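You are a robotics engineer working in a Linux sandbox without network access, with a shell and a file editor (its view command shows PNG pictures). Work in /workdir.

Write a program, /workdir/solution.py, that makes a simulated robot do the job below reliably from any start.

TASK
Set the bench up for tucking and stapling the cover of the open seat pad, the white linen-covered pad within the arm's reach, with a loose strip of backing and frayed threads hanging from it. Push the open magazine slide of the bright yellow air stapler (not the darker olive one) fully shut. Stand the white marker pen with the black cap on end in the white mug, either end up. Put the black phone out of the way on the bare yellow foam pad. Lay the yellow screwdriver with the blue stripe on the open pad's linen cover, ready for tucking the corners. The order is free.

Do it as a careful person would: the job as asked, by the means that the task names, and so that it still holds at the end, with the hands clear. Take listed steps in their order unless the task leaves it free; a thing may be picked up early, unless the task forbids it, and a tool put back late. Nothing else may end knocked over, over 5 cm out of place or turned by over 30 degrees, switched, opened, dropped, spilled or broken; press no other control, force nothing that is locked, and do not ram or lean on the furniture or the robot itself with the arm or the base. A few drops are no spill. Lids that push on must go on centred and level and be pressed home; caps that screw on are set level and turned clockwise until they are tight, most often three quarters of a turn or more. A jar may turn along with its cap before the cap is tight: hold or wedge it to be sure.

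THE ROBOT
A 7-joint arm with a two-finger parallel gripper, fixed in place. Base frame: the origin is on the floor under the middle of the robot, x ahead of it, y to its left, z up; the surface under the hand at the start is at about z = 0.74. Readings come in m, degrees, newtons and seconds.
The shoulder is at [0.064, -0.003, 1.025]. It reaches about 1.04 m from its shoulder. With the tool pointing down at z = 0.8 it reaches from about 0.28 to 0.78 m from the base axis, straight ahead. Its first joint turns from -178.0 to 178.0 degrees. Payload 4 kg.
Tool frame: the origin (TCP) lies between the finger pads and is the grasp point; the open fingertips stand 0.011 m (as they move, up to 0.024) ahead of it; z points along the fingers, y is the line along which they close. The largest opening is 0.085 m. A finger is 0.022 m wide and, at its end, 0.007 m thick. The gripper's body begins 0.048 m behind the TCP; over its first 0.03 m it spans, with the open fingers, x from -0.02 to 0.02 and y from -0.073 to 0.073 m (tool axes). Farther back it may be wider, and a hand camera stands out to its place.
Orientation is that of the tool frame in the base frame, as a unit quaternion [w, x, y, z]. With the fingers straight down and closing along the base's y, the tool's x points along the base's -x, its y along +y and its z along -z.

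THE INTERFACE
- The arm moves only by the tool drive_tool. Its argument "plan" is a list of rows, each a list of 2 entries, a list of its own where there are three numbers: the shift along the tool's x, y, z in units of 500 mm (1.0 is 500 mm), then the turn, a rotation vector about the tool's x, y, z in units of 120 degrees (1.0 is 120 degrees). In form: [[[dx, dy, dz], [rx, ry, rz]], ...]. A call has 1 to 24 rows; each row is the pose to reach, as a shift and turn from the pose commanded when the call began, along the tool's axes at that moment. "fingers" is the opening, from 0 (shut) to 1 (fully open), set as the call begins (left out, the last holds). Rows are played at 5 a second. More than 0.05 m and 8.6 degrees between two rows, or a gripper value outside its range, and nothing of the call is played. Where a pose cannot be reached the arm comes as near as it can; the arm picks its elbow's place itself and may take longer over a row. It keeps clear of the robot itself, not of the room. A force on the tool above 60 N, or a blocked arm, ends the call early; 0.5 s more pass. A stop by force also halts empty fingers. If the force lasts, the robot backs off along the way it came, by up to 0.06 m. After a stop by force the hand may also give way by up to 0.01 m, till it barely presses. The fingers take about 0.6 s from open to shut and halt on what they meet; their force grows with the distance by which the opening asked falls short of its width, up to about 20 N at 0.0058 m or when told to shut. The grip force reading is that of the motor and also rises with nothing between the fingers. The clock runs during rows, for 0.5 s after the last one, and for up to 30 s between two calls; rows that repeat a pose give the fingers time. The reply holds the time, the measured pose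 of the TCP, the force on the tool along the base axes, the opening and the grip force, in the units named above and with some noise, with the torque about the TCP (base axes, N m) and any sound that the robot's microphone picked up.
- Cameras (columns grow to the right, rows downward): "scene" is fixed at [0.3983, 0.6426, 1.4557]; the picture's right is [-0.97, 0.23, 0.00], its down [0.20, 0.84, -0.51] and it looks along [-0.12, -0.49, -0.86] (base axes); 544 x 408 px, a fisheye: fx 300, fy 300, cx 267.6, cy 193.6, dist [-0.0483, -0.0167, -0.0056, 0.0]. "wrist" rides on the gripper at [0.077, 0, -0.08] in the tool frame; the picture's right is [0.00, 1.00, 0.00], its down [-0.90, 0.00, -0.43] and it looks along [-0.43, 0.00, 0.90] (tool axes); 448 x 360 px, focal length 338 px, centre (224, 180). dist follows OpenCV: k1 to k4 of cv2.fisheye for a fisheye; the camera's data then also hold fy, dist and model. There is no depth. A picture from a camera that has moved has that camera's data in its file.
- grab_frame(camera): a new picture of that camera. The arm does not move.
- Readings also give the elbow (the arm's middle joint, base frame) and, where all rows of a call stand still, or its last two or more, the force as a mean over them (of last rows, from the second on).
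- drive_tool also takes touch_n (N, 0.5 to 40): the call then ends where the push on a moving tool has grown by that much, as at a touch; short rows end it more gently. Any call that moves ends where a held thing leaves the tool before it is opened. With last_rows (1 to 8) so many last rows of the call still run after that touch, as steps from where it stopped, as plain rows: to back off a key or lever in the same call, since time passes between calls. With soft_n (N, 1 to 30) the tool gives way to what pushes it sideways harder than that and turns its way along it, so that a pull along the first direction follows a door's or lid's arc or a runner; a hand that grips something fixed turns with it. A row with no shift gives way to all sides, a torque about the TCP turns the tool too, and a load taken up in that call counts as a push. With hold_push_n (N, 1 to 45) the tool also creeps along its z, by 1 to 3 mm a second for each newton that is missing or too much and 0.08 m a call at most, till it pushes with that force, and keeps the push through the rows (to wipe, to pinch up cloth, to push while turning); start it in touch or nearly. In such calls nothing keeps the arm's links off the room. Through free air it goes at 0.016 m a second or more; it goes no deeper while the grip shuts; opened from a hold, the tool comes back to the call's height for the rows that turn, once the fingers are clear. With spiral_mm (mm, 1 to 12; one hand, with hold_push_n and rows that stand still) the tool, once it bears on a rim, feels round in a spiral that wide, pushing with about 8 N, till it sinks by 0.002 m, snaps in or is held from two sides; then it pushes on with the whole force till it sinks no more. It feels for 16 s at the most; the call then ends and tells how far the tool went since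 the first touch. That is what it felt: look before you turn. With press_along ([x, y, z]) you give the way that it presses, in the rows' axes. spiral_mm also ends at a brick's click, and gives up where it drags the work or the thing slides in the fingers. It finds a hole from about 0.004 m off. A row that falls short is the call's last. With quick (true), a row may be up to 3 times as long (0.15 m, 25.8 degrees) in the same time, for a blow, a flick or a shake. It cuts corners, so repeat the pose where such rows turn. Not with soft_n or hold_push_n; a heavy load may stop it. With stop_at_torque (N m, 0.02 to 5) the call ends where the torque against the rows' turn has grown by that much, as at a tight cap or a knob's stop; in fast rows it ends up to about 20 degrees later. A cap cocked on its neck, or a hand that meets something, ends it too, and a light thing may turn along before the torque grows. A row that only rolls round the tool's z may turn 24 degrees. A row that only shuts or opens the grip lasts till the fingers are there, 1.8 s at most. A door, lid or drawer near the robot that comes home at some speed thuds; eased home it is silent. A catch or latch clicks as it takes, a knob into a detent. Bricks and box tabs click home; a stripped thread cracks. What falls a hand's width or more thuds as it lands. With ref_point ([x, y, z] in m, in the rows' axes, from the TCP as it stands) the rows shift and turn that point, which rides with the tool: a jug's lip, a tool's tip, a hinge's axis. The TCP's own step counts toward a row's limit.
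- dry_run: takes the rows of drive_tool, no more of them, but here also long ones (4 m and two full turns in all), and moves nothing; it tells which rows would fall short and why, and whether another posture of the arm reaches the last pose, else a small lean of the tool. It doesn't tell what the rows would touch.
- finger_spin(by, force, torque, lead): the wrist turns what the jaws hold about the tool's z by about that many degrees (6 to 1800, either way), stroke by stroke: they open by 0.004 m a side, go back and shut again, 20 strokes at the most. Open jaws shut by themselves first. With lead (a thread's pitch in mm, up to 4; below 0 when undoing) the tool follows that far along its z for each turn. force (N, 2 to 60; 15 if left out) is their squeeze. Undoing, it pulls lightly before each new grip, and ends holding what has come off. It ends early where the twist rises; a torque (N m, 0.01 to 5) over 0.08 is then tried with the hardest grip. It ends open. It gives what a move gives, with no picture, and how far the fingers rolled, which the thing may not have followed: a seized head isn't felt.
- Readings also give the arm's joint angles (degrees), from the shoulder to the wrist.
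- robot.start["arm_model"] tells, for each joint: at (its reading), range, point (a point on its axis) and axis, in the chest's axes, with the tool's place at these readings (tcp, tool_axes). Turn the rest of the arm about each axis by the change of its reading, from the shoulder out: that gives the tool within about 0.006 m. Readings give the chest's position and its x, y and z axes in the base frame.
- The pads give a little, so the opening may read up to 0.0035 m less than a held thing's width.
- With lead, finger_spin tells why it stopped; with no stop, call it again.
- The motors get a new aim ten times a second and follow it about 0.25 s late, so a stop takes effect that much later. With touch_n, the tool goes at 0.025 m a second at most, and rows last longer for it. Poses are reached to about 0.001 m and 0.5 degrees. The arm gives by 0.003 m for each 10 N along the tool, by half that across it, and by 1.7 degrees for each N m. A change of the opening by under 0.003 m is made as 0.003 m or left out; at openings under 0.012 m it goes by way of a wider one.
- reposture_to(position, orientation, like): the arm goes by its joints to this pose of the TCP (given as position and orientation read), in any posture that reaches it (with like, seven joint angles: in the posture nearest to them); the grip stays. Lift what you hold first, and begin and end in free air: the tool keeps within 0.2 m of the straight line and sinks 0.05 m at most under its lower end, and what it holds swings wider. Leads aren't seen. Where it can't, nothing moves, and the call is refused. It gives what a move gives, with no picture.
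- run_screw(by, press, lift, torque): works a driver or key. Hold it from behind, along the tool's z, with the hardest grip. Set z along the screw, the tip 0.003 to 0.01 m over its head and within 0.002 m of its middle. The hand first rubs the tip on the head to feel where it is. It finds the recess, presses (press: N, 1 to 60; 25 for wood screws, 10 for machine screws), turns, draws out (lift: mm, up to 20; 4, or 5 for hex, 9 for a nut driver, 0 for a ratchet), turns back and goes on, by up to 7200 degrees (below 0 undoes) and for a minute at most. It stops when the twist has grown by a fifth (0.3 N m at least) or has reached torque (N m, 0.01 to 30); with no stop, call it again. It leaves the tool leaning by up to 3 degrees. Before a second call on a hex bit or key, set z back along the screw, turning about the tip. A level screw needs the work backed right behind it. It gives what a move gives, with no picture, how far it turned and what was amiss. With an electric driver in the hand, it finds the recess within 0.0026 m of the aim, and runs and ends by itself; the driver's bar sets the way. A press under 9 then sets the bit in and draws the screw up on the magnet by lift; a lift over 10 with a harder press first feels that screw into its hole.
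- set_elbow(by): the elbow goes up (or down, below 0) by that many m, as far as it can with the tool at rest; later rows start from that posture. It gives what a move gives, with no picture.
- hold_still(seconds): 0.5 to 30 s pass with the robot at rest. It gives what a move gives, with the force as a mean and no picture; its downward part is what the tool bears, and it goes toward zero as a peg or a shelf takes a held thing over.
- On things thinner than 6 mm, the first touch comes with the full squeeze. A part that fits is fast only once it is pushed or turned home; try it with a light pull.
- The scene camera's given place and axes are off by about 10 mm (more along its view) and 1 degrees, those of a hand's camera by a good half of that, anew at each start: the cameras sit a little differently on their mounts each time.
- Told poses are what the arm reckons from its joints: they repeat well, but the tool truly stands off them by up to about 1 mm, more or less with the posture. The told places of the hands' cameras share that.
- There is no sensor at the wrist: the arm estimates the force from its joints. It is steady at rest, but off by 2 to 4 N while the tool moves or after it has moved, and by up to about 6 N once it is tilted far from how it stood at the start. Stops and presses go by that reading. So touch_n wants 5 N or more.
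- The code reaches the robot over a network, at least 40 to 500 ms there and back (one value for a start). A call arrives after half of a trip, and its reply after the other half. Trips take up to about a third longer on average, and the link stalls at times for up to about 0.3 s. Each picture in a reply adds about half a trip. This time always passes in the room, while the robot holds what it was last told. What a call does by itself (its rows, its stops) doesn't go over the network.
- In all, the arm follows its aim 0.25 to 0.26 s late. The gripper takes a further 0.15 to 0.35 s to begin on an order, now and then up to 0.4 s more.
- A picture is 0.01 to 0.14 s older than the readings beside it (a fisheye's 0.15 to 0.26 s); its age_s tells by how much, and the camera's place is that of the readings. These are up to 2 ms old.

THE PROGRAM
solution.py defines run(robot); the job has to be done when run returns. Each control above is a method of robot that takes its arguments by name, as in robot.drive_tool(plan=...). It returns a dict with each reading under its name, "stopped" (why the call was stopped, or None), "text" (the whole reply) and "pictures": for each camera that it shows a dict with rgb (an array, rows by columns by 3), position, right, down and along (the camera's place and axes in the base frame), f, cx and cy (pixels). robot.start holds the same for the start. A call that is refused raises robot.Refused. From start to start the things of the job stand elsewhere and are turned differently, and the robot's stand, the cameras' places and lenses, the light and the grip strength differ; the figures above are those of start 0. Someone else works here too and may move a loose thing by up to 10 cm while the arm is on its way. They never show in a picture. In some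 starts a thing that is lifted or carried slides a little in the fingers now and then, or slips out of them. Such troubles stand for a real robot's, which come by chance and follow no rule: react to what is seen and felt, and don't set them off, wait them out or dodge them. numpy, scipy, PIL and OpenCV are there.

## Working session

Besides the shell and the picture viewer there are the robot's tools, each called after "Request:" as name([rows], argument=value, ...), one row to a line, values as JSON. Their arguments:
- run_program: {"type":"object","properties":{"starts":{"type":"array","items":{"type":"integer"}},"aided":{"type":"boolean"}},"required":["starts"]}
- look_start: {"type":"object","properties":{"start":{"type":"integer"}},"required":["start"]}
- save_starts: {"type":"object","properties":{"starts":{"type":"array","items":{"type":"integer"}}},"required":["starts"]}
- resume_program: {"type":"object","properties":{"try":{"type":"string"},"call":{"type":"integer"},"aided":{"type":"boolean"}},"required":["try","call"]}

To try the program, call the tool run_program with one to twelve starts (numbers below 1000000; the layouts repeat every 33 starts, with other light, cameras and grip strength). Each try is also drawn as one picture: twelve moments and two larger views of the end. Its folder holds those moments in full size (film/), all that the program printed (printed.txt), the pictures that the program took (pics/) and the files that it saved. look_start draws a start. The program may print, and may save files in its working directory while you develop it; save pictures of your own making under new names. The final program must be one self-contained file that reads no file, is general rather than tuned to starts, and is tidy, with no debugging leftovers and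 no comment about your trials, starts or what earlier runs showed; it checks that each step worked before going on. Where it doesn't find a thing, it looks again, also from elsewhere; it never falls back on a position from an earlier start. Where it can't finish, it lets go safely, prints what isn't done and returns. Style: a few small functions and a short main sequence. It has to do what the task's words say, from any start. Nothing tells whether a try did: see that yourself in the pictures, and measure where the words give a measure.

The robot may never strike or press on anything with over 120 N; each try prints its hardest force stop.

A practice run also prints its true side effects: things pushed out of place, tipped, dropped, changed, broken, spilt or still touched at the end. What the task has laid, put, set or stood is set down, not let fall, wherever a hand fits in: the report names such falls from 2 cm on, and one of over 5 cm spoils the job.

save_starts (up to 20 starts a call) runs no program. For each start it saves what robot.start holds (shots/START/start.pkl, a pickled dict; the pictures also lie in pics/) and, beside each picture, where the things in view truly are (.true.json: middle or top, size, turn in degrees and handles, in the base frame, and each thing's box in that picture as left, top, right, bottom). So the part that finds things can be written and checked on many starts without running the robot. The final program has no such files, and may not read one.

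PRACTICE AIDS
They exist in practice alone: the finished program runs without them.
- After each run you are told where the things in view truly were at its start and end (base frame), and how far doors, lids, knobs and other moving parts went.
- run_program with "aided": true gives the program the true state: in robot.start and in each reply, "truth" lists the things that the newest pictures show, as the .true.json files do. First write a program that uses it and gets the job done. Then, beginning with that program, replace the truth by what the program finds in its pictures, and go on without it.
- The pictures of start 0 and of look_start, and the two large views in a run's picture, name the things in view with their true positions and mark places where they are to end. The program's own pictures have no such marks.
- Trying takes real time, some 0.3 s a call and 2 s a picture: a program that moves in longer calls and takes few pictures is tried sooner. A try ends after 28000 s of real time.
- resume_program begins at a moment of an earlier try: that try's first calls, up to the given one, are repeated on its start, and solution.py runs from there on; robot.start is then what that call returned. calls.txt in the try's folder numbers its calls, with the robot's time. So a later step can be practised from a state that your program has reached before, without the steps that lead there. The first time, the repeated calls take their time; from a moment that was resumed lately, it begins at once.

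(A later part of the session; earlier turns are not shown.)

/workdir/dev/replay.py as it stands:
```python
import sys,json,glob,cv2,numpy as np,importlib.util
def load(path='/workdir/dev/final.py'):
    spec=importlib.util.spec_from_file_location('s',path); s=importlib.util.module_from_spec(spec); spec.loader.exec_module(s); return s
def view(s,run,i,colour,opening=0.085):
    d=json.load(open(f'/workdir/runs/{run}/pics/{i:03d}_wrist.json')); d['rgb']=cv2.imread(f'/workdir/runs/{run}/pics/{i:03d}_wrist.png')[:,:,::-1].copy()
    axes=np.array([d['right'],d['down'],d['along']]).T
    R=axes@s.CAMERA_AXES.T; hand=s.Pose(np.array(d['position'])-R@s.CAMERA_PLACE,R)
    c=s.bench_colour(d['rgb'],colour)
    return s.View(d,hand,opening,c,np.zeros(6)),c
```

Request:
run_program(starts=[7003,7004,7006,7007,7008,7009,7010,7012,7013,7014,7015,7016])

```text
start 7003: the program ran to its end; ended at 453 s after 229 calls; force stops 0; side effects: none; picture: runs/051_start7003/film.png
truly, at the start (base frame, m): yellow air stapler magazine slide middle [0.464, 0.155, 0.762], slid to 0.08 (shut 0.0, open 0.11); mobile phone middle [0.665, 0.129, 0.745], turned 145.0 degrees; foam of the bare seat pad top [0.905, 0.481, 0.796], turned -49.0 degrees; marker pen middle [0.716, -0.112, 0.749], turned 121.0 degrees; mug middle [0.812, 0.032, 0.787], turned -150.0 degrees; blue-striped screwdriver middle [0.418, 0.41, 0.755], turned -128.0 degrees; linen cover middle [0.119, 0.612, 0.778], its own corners [[-0.194, 0.463, 0.743], [0.216, 0.319, 0.751], [0.41, 0.718, 0.742], [0.033, 0.91, 0.742]], 83% lying open; yellow air stapler hose coupler middle [0.395, 0.198, 0.762], turned -45.0 degrees; yellow air stapler middle [0.497, 0.273, 0.762], turned -45.0 degrees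; yellow air stapler trigger middle [0.532, 0.278, 0.762], turned to -0.0 degrees (shut 0.0, open 14.0)
truly, at the end (base frame, m): yellow air stapler magazine slide middle [0.52, 0.212, 0.762], slid to -0.0 (shut 0.0, open 0.11); mobile phone middle [0.824, 0.498, 0.801], turned 120.0 degrees; foam of the bare seat pad top [0.905, 0.481, 0.796], turned -49.0 degrees; marker pen middle [0.826, 0.04, 0.814], turned 55.0 degrees; mug middle [0.812, 0.032, 0.787], turned -150.0 degrees; blue-striped screwdriver middle [0.187, 0.586, 0.813], turned -100.0 degrees; linen cover middle [0.119, 0.612, 0.778], its own corners [[-0.196, 0.461, 0.748], [0.215, 0.319, 0.751], [0.41, 0.718, 0.742], [0.033, 0.91, 0.742]], 83% lying open
truly, parts that move: yellow air stapler magazine slide slides from 0 (shut) to 110 (open) mm: 80 at the start, -0 to 80 on the way, -0 at the end; yellow air stapler trigger turns from 0 (shut) to 14 (open) degrees: -0 at the start, -0 to -0 on the way, -0 at the end; olive air stapler magazine slide slides from 0 (shut) to 110 (open) mm: 0 at the start, 0 to 0 on the way, 0 at the end; olive air stapler trigger turns from 0 (shut) to 14 (open) degrees: -0 at the start, -0 to -0 on the way, -0 at the end
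Done: shut the stapler's magazine.
Done: lay the screwdriver on the linen pad.
Done: put the phone on the foam pad.
Done: stand the marker in the mug.

start 7004: the program ran to its end; ended at 489 s after 221 calls; force stops 0; side effects: none; picture: runs/051_start7004/film.png
truly, at the start (base frame, m): yellow air stapler magazine slide middle [0.367, -0.251, 0.762], slid to 0.08 (shut 0.0, open 0.11); mobile phone middle [0.344, -0.43, 0.745], turned -158.0 degrees; foam of the bare seat pad top [0.693, -0.693, 0.796], turned -139.0 degrees; marker pen middle [0.281, -0.595, 0.749], turned 26.0 degrees; mug middle [0.119, -0.551, 0.787], turned -36.0 degrees; blue-striped screwdriver middle [0.559, -0.146, 0.755], turned 143.0 degrees; linen cover middle [0.824, 0.093, 0.778], its own corners [[0.675, 0.406, 0.743], [0.531, -0.003, 0.751], [0.93, -0.198, 0.742], [1.122, 0.179, 0.742]], 83% lying open; yellow air stapler trigger middle [0.49, -0.32, 0.762], turned to -0.0 degrees (shut 0.0, open 14.0); yellow air stapler middle [0.485, -0.285, 0.762], turned -135.0 degrees; yellow air stapler hose coupler middle [0.41, -0.183, 0.762], turned -135.0 degrees; loose thread middle [0.489, -0.454, 0.741]
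truly, at the end (base frame, m): yellow air stapler magazine slide middle [0.424, -0.308, 0.762], slid to -0.0 (shut 0.0, open 0.11); mobile phone middle [0.632, -0.65, 0.801], turned -140.0 degrees; foam of the bare seat pad top [0.693, -0.693, 0.796], turned -139.0 degrees; marker pen middle [0.106, -0.537, 0.814], turned -176.0 degrees; mug middle [0.119, -0.551, 0.787], turned -36.0 degrees; blue-striped screwdriver middle [0.728, 0.14, 0.811], turned 70.0 degrees; linen cover middle [0.824, 0.093, 0.778], its own corners [[0.674, 0.408, 0.747], [0.531, -0.003, 0.751], [0.93, -0.198, 0.742], [1.122, 0.179, 0.742]], 83% lying open
truly, parts that move: yellow air stapler magazine slide slides from 0 (shut) to 110 (open) mm: 80 at the start, -0 to 80 on the way, -0 at the end; yellow air stapler trigger turns from 0 (shut) to 14 (open) degrees: -0 at the start, -0 to -0 on the way, -0 at the end; olive air stapler magazine slide slides from 0 (shut) to 110 (open) mm: 0 at the start, 0 to 0 on the way, 0 at the end
Done: shut the stapler's magazine.
Done: lay the screwdriver on the linen pad.
Done: put the phone on the foam pad.
Done: stand the marker in the mug.

start 7006: the program ran to its end; ended at 606 s after 245 calls; force stops 0; side effects: none; picture: runs/051_start7006/film.png
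truly, at the start (base frame, m): yellow air stapler magazine slide middle [0.322, 0.297, 0.762], slid to 0.08 (shut 0.0, open 0.11); mobile phone middle [0.431, 0.191, 0.745], turned 145.0 degrees; foam of the bare seat pad top [0.764, 0.622, 0.796], turned -49.0 degrees; marker pen middle [0.602, 0.257, 0.749], turned -130.0 degrees; mug middle [0.64, 0.105, 0.787], turned 51.0 degrees; blue-striped screwdriver middle [0.222, 0.516, 0.755], turned -133.0 degrees; linen cover middle [-0.022, 0.754, 0.778], its own corners [[-0.335, 0.604, 0.743], [0.074, 0.461, 0.751], [0.269, 0.859, 0.742], [-0.108, 1.051, 0.742]], 83% lying open
truly, at the end (base frame, m): yellow air stapler magazine slide middle [0.379, 0.353, 0.762], slid to -0.0 (shut 0.0, open 0.11); mobile phone middle [0.73, 0.565, 0.802], turned -50.0 degrees; foam of the bare seat pad top [0.764, 0.622, 0.796], turned -49.0 degrees; marker pen middle [0.626, 0.093, 0.814], turned -36.0 degrees; mug middle [0.64, 0.105, 0.787], turned 51.0 degrees; blue-striped screwdriver middle [-0.062, 0.662, 0.811], turned 160.0 degrees; linen cover middle [-0.022, 0.754, 0.778], its own corners [[-0.337, 0.603, 0.747], [0.074, 0.461, 0.751], [0.269, 0.859, 0.742], [-0.108, 1.051, 0.742]], 83% lying open
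truly, parts that move: yellow air stapler magazine slide slides from 0 (shut) to 110 (open) mm: 80 at the start, -0 to 80 on the way, -0 at the end; yellow air stapler trigger turns from 0 (shut) to 14 (open) degrees: -0 at the start, -0 to -0 on the way, -0 at the end; olive air stapler magazine slide slides from 0 (shut) to 110 (open) mm: 0 at the start, 0 to 0 on the way, 0 at the end
Done: shut the stapler's magazine.
Done: lay the screwdriver on the linen pad.
Done: put the phone on the foam pad.
Done: stand the marker in the mug.

start 7007: the program ran to its end; ended at 523 s after 239 calls; force stops 0; side effects: none; picture: runs/051_start7007/film.png
truly, at the start (base frame, m): yellow air stapler magazine slide middle [0.534, 0.155, 0.762], slid to 0.08 (shut 0.0, open 0.11); mobile phone middle [0.692, 0.059, 0.745], turned 47.0 degrees; foam of the bare seat pad top [0.976, 0.481, 0.796], turned -49.0 degrees; marker pen middle [0.769, -0.104, 0.749], turned 30.0 degrees; mug middle [0.788, 0.154, 0.787], turned -113.0 degrees; blue-striped screwdriver middle [0.632, 0.386, 0.755], turned -45.0 degrees; linen cover middle [0.19, 0.612, 0.778], its own corners [[-0.123, 0.463, 0.743], [0.286, 0.319, 0.751], [0.481, 0.718, 0.742], [0.104, 0.91, 0.742]], 83% lying open; yellow air stapler hose coupler middle [0.466, 0.198, 0.762], turned -45.0 degrees; yellow air stapler trigger middle [0.603, 0.278, 0.762], turned to -0.0 degrees (shut 0.0, open 14.0); yellow air stapler middle [0.568, 0.273, 0.762], turned -45.0 degrees
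truly, at the end (base frame, m): yellow air stapler magazine slide middle [0.591, 0.212, 0.762], slid to -0.0 (shut 0.0, open 0.11); mobile phone middle [0.845, 0.521, 0.8], turned 131.0 degrees; foam of the bare seat pad top [0.976, 0.481, 0.796], turned -49.0 degrees; marker pen middle [0.793, 0.174, 0.814], turned -37.0 degrees; mug middle [0.788, 0.154, 0.787], turned -113.0 degrees; linen cover middle [0.19, 0.612, 0.778], its own corners [[-0.125, 0.462, 0.747], [0.286, 0.319, 0.751], [0.481, 0.718, 0.742], [0.104, 0.91, 0.742]], 83% lying open; loose thread middle [0.737, 0.277, 0.741]; yellow air stapler hose coupler middle [0.466, 0.198, 0.762], turned -45.0 degrees; yellow air stapler middle [0.568, 0.273, 0.762], turned -45.0 degrees
truly, parts that move: yellow air stapler magazine slide slides from 0 (shut) to 110 (open) mm: 80 at the start, -0 to 80 on the way, -0 at the end; yellow air stapler trigger turns from 0 (shut) to 14 (open) degrees: -0 at the start, -0 to -0 on the way, -0 at the end
While trying to put the phone on the foam pad: the phone has moved.
Done: shut the stapler's magazine.
Done: lay the screwdriver on the linen pad.
Done: put the phone on the foam pad.
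Done: stand the marker in the mug.

start 7008: the program ran to its end; ended at 691 s after 301 calls; force stops 0; side effects: none; picture: runs/051_start7008/film.png
truly, at the start (base frame, m): yellow air stapler magazine slide middle [0.438, -0.068, 0.762], slid to 0.08 (shut 0.0, open 0.11); mobile phone middle [0.45, -0.212, 0.745], turned 81.0 degrees; foam of the bare seat pad top [0.98, -0.15, 0.796], turned -94.0 degrees; marker pen middle [0.48, -0.45, 0.749], turned -88.0 degrees; mug middle [0.619, -0.329, 0.787], turned 2.0 degrees; blue-striped screwdriver middle [0.788, 0.154, 0.755], turned -16.0 degrees; linen cover middle [0.517, 0.499, 0.778], its own corners [[0.19, 0.614, 0.743], [0.378, 0.223, 0.751], [0.798, 0.367, 0.742], [0.667, 0.769, 0.742]], 83% lying open; yellow air stapler hose coupler middle [0.419, 0.01, 0.762], turned -90.0 degrees; yellow air stapler trigger middle [0.573, -0.03, 0.762], turned to -0.0 degrees (shut 0.0, open 14.0); yellow air stapler middle [0.545, -0.009, 0.762], turned -90.0 degrees; loose thread middle [0.667, -0.126, 0.741]
truly, at the end (base frame, m): yellow air stapler magazine slide middle [0.518, -0.068, 0.762], slid to -0.0 (shut 0.0, open 0.11); mobile phone middle [0.923, -0.09, 0.801], turned -101.0 degrees; foam of the bare seat pad top [0.98, -0.15, 0.796], turned -94.0 degrees; marker pen middle [0.6, -0.326, 0.814], turned -86.0 degrees; mug middle [0.619, -0.329, 0.787], turned 2.0 degrees; blue-striped screwdriver middle [0.519, 0.538, 0.814], turned 20.0 degrees; linen cover middle [0.517, 0.499, 0.778], its own corners [[0.189, 0.615, 0.746], [0.378, 0.223, 0.751], [0.798, 0.367, 0.742], [0.667, 0.769, 0.742]], 83% lying open; loose thread middle [0.667, -0.126, 0.741]
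truly, parts that move: yellow air stapler magazine slide slides from 0 (shut) to 110 (open) mm: 80 at the start, -0 to 80 on the way, -0 at the end; yellow air stapler trigger turns from 0 (shut) to 14 (open) degrees: -0 at the start, -0 to -0 on the way, -0 at the end; olive air stapler magazine slide slides from 0 (shut) to 110 (open) mm: 0 at the start, 0 to 0 on the way, 0 at the end; olive air stapler trigger turns from 0 (shut) to 14 (open) degrees: -0 at the start, -0 to -0 on the way, -0 at the end
While trying to put the phone on the foam pad: the thing slipped out of the fingers.
Done: shut the stapler's magazine.
Done: lay the screwdriver on the linen pad.
Done: put the phone on the foam pad.
Done: stand the marker in the mug.

start 7009: the program ran to its end; ended at 492 s after 228 calls; force stops 0; side effects: none; picture: runs/051_start7009/film.png
truly, at the start (base frame, m): yellow air stapler magazine slide middle [0.438, -0.018, 0.762], slid to 0.08 (shut 0.0, open 0.11); mobile phone middle [0.482, -0.15, 0.745], turned 80.0 degrees; foam of the bare seat pad top [0.98, -0.1, 0.796], turned -94.0 degrees; marker pen middle [0.478, -0.37, 0.749], turned -25.0 degrees; mug middle [0.589, -0.255, 0.787], turned 180.0 degrees; blue-striped screwdriver middle [0.48, 0.185, 0.755], turned 165.0 degrees; linen cover middle [0.517, 0.549, 0.778], its own corners [[0.19, 0.664, 0.743], [0.378, 0.273, 0.751], [0.798, 0.417, 0.742], [0.667, 0.819, 0.742]], 83% lying open; yellow air stapler hose coupler middle [0.419, 0.06, 0.762], turned -90.0 degrees; yellow air stapler trigger middle [0.573, 0.02, 0.762], turned to -0.0 degrees (shut 0.0, open 14.0); yellow air stapler middle [0.545, 0.041, 0.762], turned -90.0 degrees
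truly, at the end (base frame, m): yellow air stapler magazine slide middle [0.518, -0.018, 0.762], slid to -0.0 (shut 0.0, open 0.11); mobile phone middle [0.909, -0.055, 0.801], turned -90.0 degrees; foam of the bare seat pad top [0.98, -0.1, 0.796], turned -94.0 degrees; marker pen middle [0.609, -0.252, 0.814], turned -87.0 degrees; mug middle [0.589, -0.255, 0.787], turned 180.0 degrees; blue-striped screwdriver middle [0.453, 0.53, 0.813], turned 130.0 degrees; linen cover middle [0.517, 0.549, 0.778], its own corners [[0.188, 0.665, 0.747], [0.378, 0.273, 0.751], [0.798, 0.417, 0.742], [0.667, 0.819, 0.742]], 83% lying open; loose thread middle [0.667, -0.076, 0.741]
truly, parts that move: yellow air stapler magazine slide slides from 0 (shut) to 110 (open) mm: 80 at the start, -0 to 80 on the way, -0 at the end; yellow air stapler trigger turns from 0 (shut) to 14 (open) degrees: -0 at the start, -0 to -0 on the way, -0 at the end; olive air stapler magazine slide slides from 0 (shut) to 110 (open) mm: 0 at the start, 0 to 0 on the way, 0 at the end; olive air stapler trigger turns from 0 (shut) to 14 (open) degrees: -0 at the start, -0 to -0 on the way, -0 at the end
Done: shut the stapler's magazine.
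Done: lay the screwdriver on the linen pad.
Done: put the phone on the foam pad.
Done: stand the marker in the mug.

start 7010: the program ran to its end; ended at 499 s after 221 calls; force stops 0; side effects: none; picture: runs/051_start7010/film.png
truly, at the start (base frame, m): yellow air stapler magazine slide middle [0.488, 0.232, 0.762], slid to 0.08 (shut 0.0, open 0.11); mobile phone middle [0.603, 0.103, 0.745], turned -90.0 degrees; foam of the bare seat pad top [1.03, 0.15, 0.796], turned -94.0 degrees; marker pen middle [0.484, 0.082, 0.749], turned -89.0 degrees; mug middle [0.671, -0.144, 0.787], turned 15.0 degrees; blue-striped screwdriver middle [0.533, 0.45, 0.755], turned 174.0 degrees; linen cover middle [0.567, 0.799, 0.778], its own corners [[0.24, 0.914, 0.743], [0.428, 0.523, 0.751], [0.848, 0.667, 0.742], [0.717, 1.069, 0.742]], 83% lying open; yellow air stapler hose coupler middle [0.469, 0.31, 0.762], turned -90.0 degrees; yellow air stapler trigger middle [0.623, 0.27, 0.762], turned to -0.0 degrees (shut 0.0, open 14.0); yellow air stapler middle [0.595, 0.291, 0.762], turned -90.0 degrees
truly, at the end (base frame, m): yellow air stapler magazine slide middle [0.568, 0.232, 0.762], slid to -0.0 (shut 0.0, open 0.11); mobile phone middle [0.937, 0.039, 0.8], turned -89.0 degrees; foam of the bare seat pad top [1.03, 0.15, 0.796], turned -94.0 degrees; marker pen middle [0.652, -0.148, 0.814], turned -63.0 degrees; mug middle [0.671, -0.144, 0.787], turned 15.0 degrees; blue-striped screwdriver middle [0.55, 0.73, 0.813], turned -120.0 degrees; linen cover middle [0.567, 0.799, 0.778], its own corners [[0.238, 0.915, 0.747], [0.428, 0.523, 0.751], [0.848, 0.667, 0.742], [0.717, 1.069, 0.742]], 83% lying open; staple strip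 middle [0.75, -0.49, 0.745], turned -78.0 degrees; staple strip middle [0.75, -0.535, 0.745], turned -98.0 degrees
truly, parts that move: yellow air stapler magazine slide slides from 0 (shut) to 110 (open) mm: 80 at the start, -0 to 80 on the way, -0 at the end; yellow air stapler trigger turns from 0 (shut) to 14 (open) degrees: -0 at the start, -0 to -0 on the way, -0 at the end; olive air stapler magazine slide slides from 0 (shut) to 110 (open) mm: 0 at the start, 0 to 0 on the way, 0 at the end
Done: shut the stapler's magazine.
Done: lay the screwdriver on the linen pad.
Done: put the phone on the foam pad.
Done: stand the marker in the mug.

start 7012: the program ran to its end; ended at 742 s after 295 calls; force stops 0; side effects: none; picture: runs/051_start7012/film.png
truly, at the start (base frame, m): yellow air stapler magazine slide middle [0.393, 0.297, 0.762], slid to 0.08 (shut 0.0, open 0.11); mobile phone middle [0.53, 0.249, 0.745], turned 148.0 degrees; foam of the bare seat pad top [0.834, 0.622, 0.796], turned -49.0 degrees; marker pen middle [0.628, 0.024, 0.749], turned 156.0 degrees; mug middle [0.658, 0.184, 0.787], turned -48.0 degrees; blue-striped screwdriver middle [0.478, 0.676, 0.755], turned 47.0 degrees; linen cover middle [0.049, 0.754, 0.778], its own corners [[-0.265, 0.604, 0.743], [0.145, 0.461, 0.751], [0.34, 0.859, 0.742], [-0.037, 1.051, 0.742]], 83% lying open; yellow air stapler hose coupler middle [0.325, 0.339, 0.762], turned -45.0 degrees; yellow air stapler middle [0.426, 0.414, 0.762], turned -45.0 degrees; yellow air stapler trigger middle [0.461, 0.419, 0.762], turned to -0.0 degrees (shut 0.0, open 14.0); backing strip middle [-0.061, 0.539, 0.718], its own corners [[-0.236, 0.599, 0.681], [0.091, 0.433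, 0.681], [0.113, 0.478, 0.753], [-0.213, 0.644, 0.753]], 60% lying open
truly, at the end (base frame, m): yellow air stapler magazine slide middle [0.45, 0.353, 0.762], slid to -0.0 (shut 0.0, open 0.11); mobile phone middle [0.75, 0.589, 0.801], turned 130.0 degrees; foam of the bare seat pad top [0.834, 0.622, 0.796], turned -49.0 degrees; marker pen middle [0.646, 0.196, 0.814], turned 38.0 degrees; mug middle [0.658, 0.184, 0.787], turned -48.0 degrees; blue-striped screwdriver middle [0.065, 0.757, 0.814], turned 80.0 degrees; linen cover middle [0.048, 0.754, 0.778], its own corners [[-0.266, 0.603, 0.747], [0.145, 0.461, 0.751], [0.34, 0.859, 0.742], [-0.037, 1.051, 0.742]], 83% lying open
truly, parts that move: yellow air stapler magazine slide slides from 0 (shut) to 110 (open) mm: 80 at the start, -0 to 80 on the way, -0 at the end; yellow air stapler trigger turns from 0 (shut) to 14 (open) degrees: -0 at the start, -0 to -0 on the way, -0 at the end; olive air stapler magazine slide slides from 0 (shut) to 110 (open) mm: 0 at the start, 0 to 0 on the way, 0 at the end
While trying to put the phone on the foam pad: the thing slipped out of the fingers.
While trying to stand the marker in the mug: the marker has moved.
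Done: shut the stapler's magazine.
Done: lay the screwdriver on the linen pad.
Done: put the phone on the foam pad.
Done: stand the marker in the mug.

start 7013: the program ran to its end; ended at 507 s after 222 calls; force stops 0; side effects: none; picture: runs/051_start7013/film.png
truly, at the start (base frame, m): yellow air stapler magazine slide middle [0.488, -0.068, 0.762], slid to 0.08 (shut 0.0, open 0.11); mobile phone middle [0.592, -0.221, 0.745], turned 66.0 degrees; foam of the bare seat pad top [1.03, -0.15, 0.796], turned -94.0 degrees; marker pen middle [0.598, -0.392, 0.749], turned -30.0 degrees; mug middle [0.604, -0.519, 0.787], turned 80.0 degrees; blue-striped screwdriver middle [0.865, 0.137, 0.755], turned -3.0 degrees; linen cover middle [0.567, 0.499, 0.778], its own corners [[0.24, 0.614, 0.743], [0.428, 0.223, 0.751], [0.848, 0.367, 0.742], [0.717, 0.769, 0.742]], 83% lying open; yellow air stapler hose coupler middle [0.469, 0.01, 0.762], turned -90.0 degrees; yellow air stapler trigger middle [0.623, -0.03, 0.762], turned to -0.0 degrees (shut 0.0, open 14.0); yellow air stapler middle [0.595, -0.009, 0.762], turned -90.0 degrees
truly, at the end (base frame, m): yellow air stapler magazine slide middle [0.568, -0.068, 0.762], slid to -0.0 (shut 0.0, open 0.11); mobile phone middle [0.964, -0.063, 0.801], turned 91.0 degrees; foam of the bare seat pad top [1.03, -0.15, 0.796], turned -94.0 degrees; marker pen middle [0.6, -0.532, 0.814], turned -85.0 degrees; mug middle [0.604, -0.519, 0.787], turned 80.0 degrees; blue-striped screwdriver middle [0.582, 0.492, 0.813], turned 30.0 degrees; linen cover middle [0.567, 0.499, 0.778], its own corners [[0.238, 0.615, 0.747], [0.428, 0.223, 0.751], [0.848, 0.367, 0.742], [0.717, 0.769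, 0.742]], 83% lying open
truly, parts that move: yellow air stapler magazine slide slides from 0 (shut) to 110 (open) mm: 80 at the start, -0 to 80 on the way, -0 at the end; yellow air stapler trigger turns from 0 (shut) to 14 (open) degrees: -0 at the start, -0 to -0 on the way, -0 at the end; olive air stapler magazine slide slides from 0 (shut) to 110 (open) mm: 0 at the start, 0 to 0 on the way, 0 at the end; olive air stapler trigger turns from 0 (shut) to 14 (open) degrees: -0 at the start, -0 to -0 on the way, -0 at the end
Done: shut the stapler's magazine.
Done: lay the screwdriver on the linen pad.
Done: put the phone on the foam pad.
Done: stand the marker in the mug.

start 7014: the program ran to its end; ended at 563 s after 229 calls; force stops 0; side effects: none; picture: runs/051_start7014/film.png
truly, at the start (base frame, m): yellow air stapler magazine slide middle [0.322, 0.297, 0.762], slid to 0.08 (shut 0.0, open 0.11); mobile phone middle [0.467, 0.219, 0.745], turned 146.0 degrees; foam of the bare seat pad top [0.763, 0.623, 0.796], turned -49.0 degrees; marker pen middle [0.693, -0.017, 0.749], turned -16.0 degrees; mug middle [0.743, 0.125, 0.787], turned -115.0 degrees; blue-striped screwdriver middle [0.42, 0.528, 0.755], turned -45.0 degrees; linen cover middle [-0.023, 0.754, 0.778], its own corners [[-0.336, 0.604, 0.743], [0.074, 0.461, 0.751], [0.269, 0.859, 0.742], [-0.108, 1.051, 0.742]], 83% lying open
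truly, at the end (base frame, m): yellow air stapler magazine slide middle [0.379, 0.353, 0.762], slid to -0.0 (shut 0.0, open 0.11); mobile phone middle [0.71, 0.578, 0.801], turned -50.0 degrees; foam of the bare seat pad top [0.763, 0.623, 0.796], turned -49.0 degrees; marker pen middle [0.746, 0.142, 0.814], turned 34.0 degrees; mug middle [0.743, 0.125, 0.787], turned -115.0 degrees; blue-striped screwdriver middle [0.081, 0.716, 0.811], turned 60.0 degrees; linen cover middle [-0.023, 0.754, 0.778], its own corners [[-0.337, 0.603, 0.747], [0.074, 0.461, 0.751], [0.269, 0.859, 0.742], [-0.108, 1.051, 0.742]], 83% lying open; staple strip middle [1.018, -0.028, 0.745], turned -33.0 degrees
truly, parts that move: yellow air stapler magazine slide slides from 0 (shut) to 110 (open) mm: 80 at the start, -0 to 80 on the way, -0 at the end; yellow air stapler trigger turns from 0 (shut) to 14 (open) degrees: -0 at the start, -0 to -0 on the way, -0 at the end
Done: shut the stapler's magazine.
Done: lay the screwdriver on the linen pad.
Done: put the phone on the foam pad.
Done: stand the marker in the mug.

start 7015: the program ran to its end; ended at 545 s after 221 calls; force stops 0; side effects: none; picture: runs/051_start7015/film.png
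truly, at the start (base frame, m): yellow air stapler magazine slide middle [0.488, 0.032, 0.762], slid to 0.08 (shut 0.0, open 0.11); mobile phone middle [0.555, -0.132, 0.745], turned 78.0 degrees; foam of the bare seat pad top [1.03, -0.05, 0.796], turned -94.0 degrees; marker pen middle [0.52, -0.22, 0.749], turned 0.0 degrees; mug middle [0.542, -0.341, 0.787], turned -65.0 degrees; blue-striped screwdriver middle [0.736, 0.16, 0.755], turned -92.0 degrees; linen cover middle [0.567, 0.599, 0.778], its own corners [[0.24, 0.714, 0.743], [0.428, 0.323, 0.751], [0.848, 0.467, 0.742], [0.717, 0.87, 0.742]], 83% lying open
truly, at the end (base frame, m): yellow air stapler magazine slide middle [0.568, 0.032, 0.762], slid to -0.0 (shut 0.0, open 0.11); mobile phone middle [0.944, -0.045, 0.801], turned 90.0 degrees; foam of the bare seat pad top [1.03, -0.05, 0.796], turned -94.0 degrees; marker pen middle [0.534, -0.322, 0.814], turned -96.0 degrees; mug middle [0.542, -0.341, 0.787], turned -65.0 degrees; blue-striped screwdriver middle [0.474, 0.565, 0.811], turned -80.0 degrees; linen cover middle [0.567, 0.599, 0.778], its own corners [[0.238, 0.715, 0.747], [0.428, 0.323, 0.751], [0.848, 0.467, 0.742], [0.717, 0.87, 0.742]], 83% lying open
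truly, parts that move: yellow air stapler magazine slide slides from 0 (shut) to 110 (open) mm: 80 at the start, -0 to 80 on the way, -0 at the end; yellow air stapler trigger turns from 0 (shut) to 14 (open) degrees: -0 at the start, -0 to -0 on the way, -0 at the end
Done: shut the stapler's magazine.
Done: lay the screwdriver on the linen pad.
Done: put the phone on the foam pad.
Done: stand the marker in the mug.

start 7016: the program ran to its end; ended at 512 s after 227 calls; force stops 0; side effects: none; picture: runs/051_start7016/film.png
truly, at the start (base frame, m): yellow air stapler magazine slide middle [0.464, 0.155, 0.762], slid to 0.08 (shut 0.0, open 0.11); mobile phone middle [0.583, 0.029, 0.745], turned -24.0 degrees; foam of the bare seat pad top [0.905, 0.481, 0.796], turned -49.0 degrees; marker pen middle [0.689, -0.074, 0.749], turned -13.0 degrees; mug middle [0.926, -0.046, 0.787], turned 40.0 degrees; blue-striped screwdriver middle [0.331, 0.331, 0.755], turned -136.0 degrees; linen cover middle [0.119, 0.612, 0.778], its own corners [[-0.194, 0.463, 0.743], [0.216, 0.319, 0.751], [0.41, 0.718, 0.742], [0.033, 0.91, 0.742]], 83% lying open; yellow air stapler hose coupler middle [0.395, 0.198, 0.762], turned -45.0 degrees
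truly, at the end (base frame, m): yellow air stapler magazine slide middle [0.52, 0.212, 0.762], slid to -0.0 (shut 0.0, open 0.11); mobile phone middle [0.776, 0.524, 0.8], turned -50.0 degrees; marker pen middle [0.911, -0.056, 0.814], turned -17.0 degrees; mug middle [0.926, -0.046, 0.787], turned 40.0 degrees; blue-striped screwdriver middle [0.207, 0.573, 0.812], turned -110.0 degrees; linen cover middle [0.119, 0.612, 0.778], its own corners [[-0.195, 0.462, 0.746], [0.215, 0.319, 0.751], [0.41, 0.718, 0.742], [0.033, 0.91, 0.742]], 83% lying open
truly, parts that move: yellow air stapler magazine slide slides from 0 (shut) to 110 (open) mm: 80 at the start, -0 to 80 on the way, -0 at the end; yellow air stapler trigger turns from 0 (shut) to 14 (open) degrees: -0 at the start, -0 to -0 on the way, -0 at the end
Done: shut the stapler's magazine.
Done: lay the screwdriver on the linen pad.
Done: put the phone on the foam pad.
Done: stand the marker in the mug.
```

```bash
cd /workdir; python3 dev/audit.py 051
```

```text
12 runs; stripe farthest from the true pad middle: [('051_start7004', 0.103), ('051_start7014', 0.103), ('051_start7016', 0.097), ('051_start7006', 0.089), ('051_start7015', 0.087), ('051_start7003', 0.083), ('051_start7009', 0.079), ('051_start7008', 0.076)]
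```

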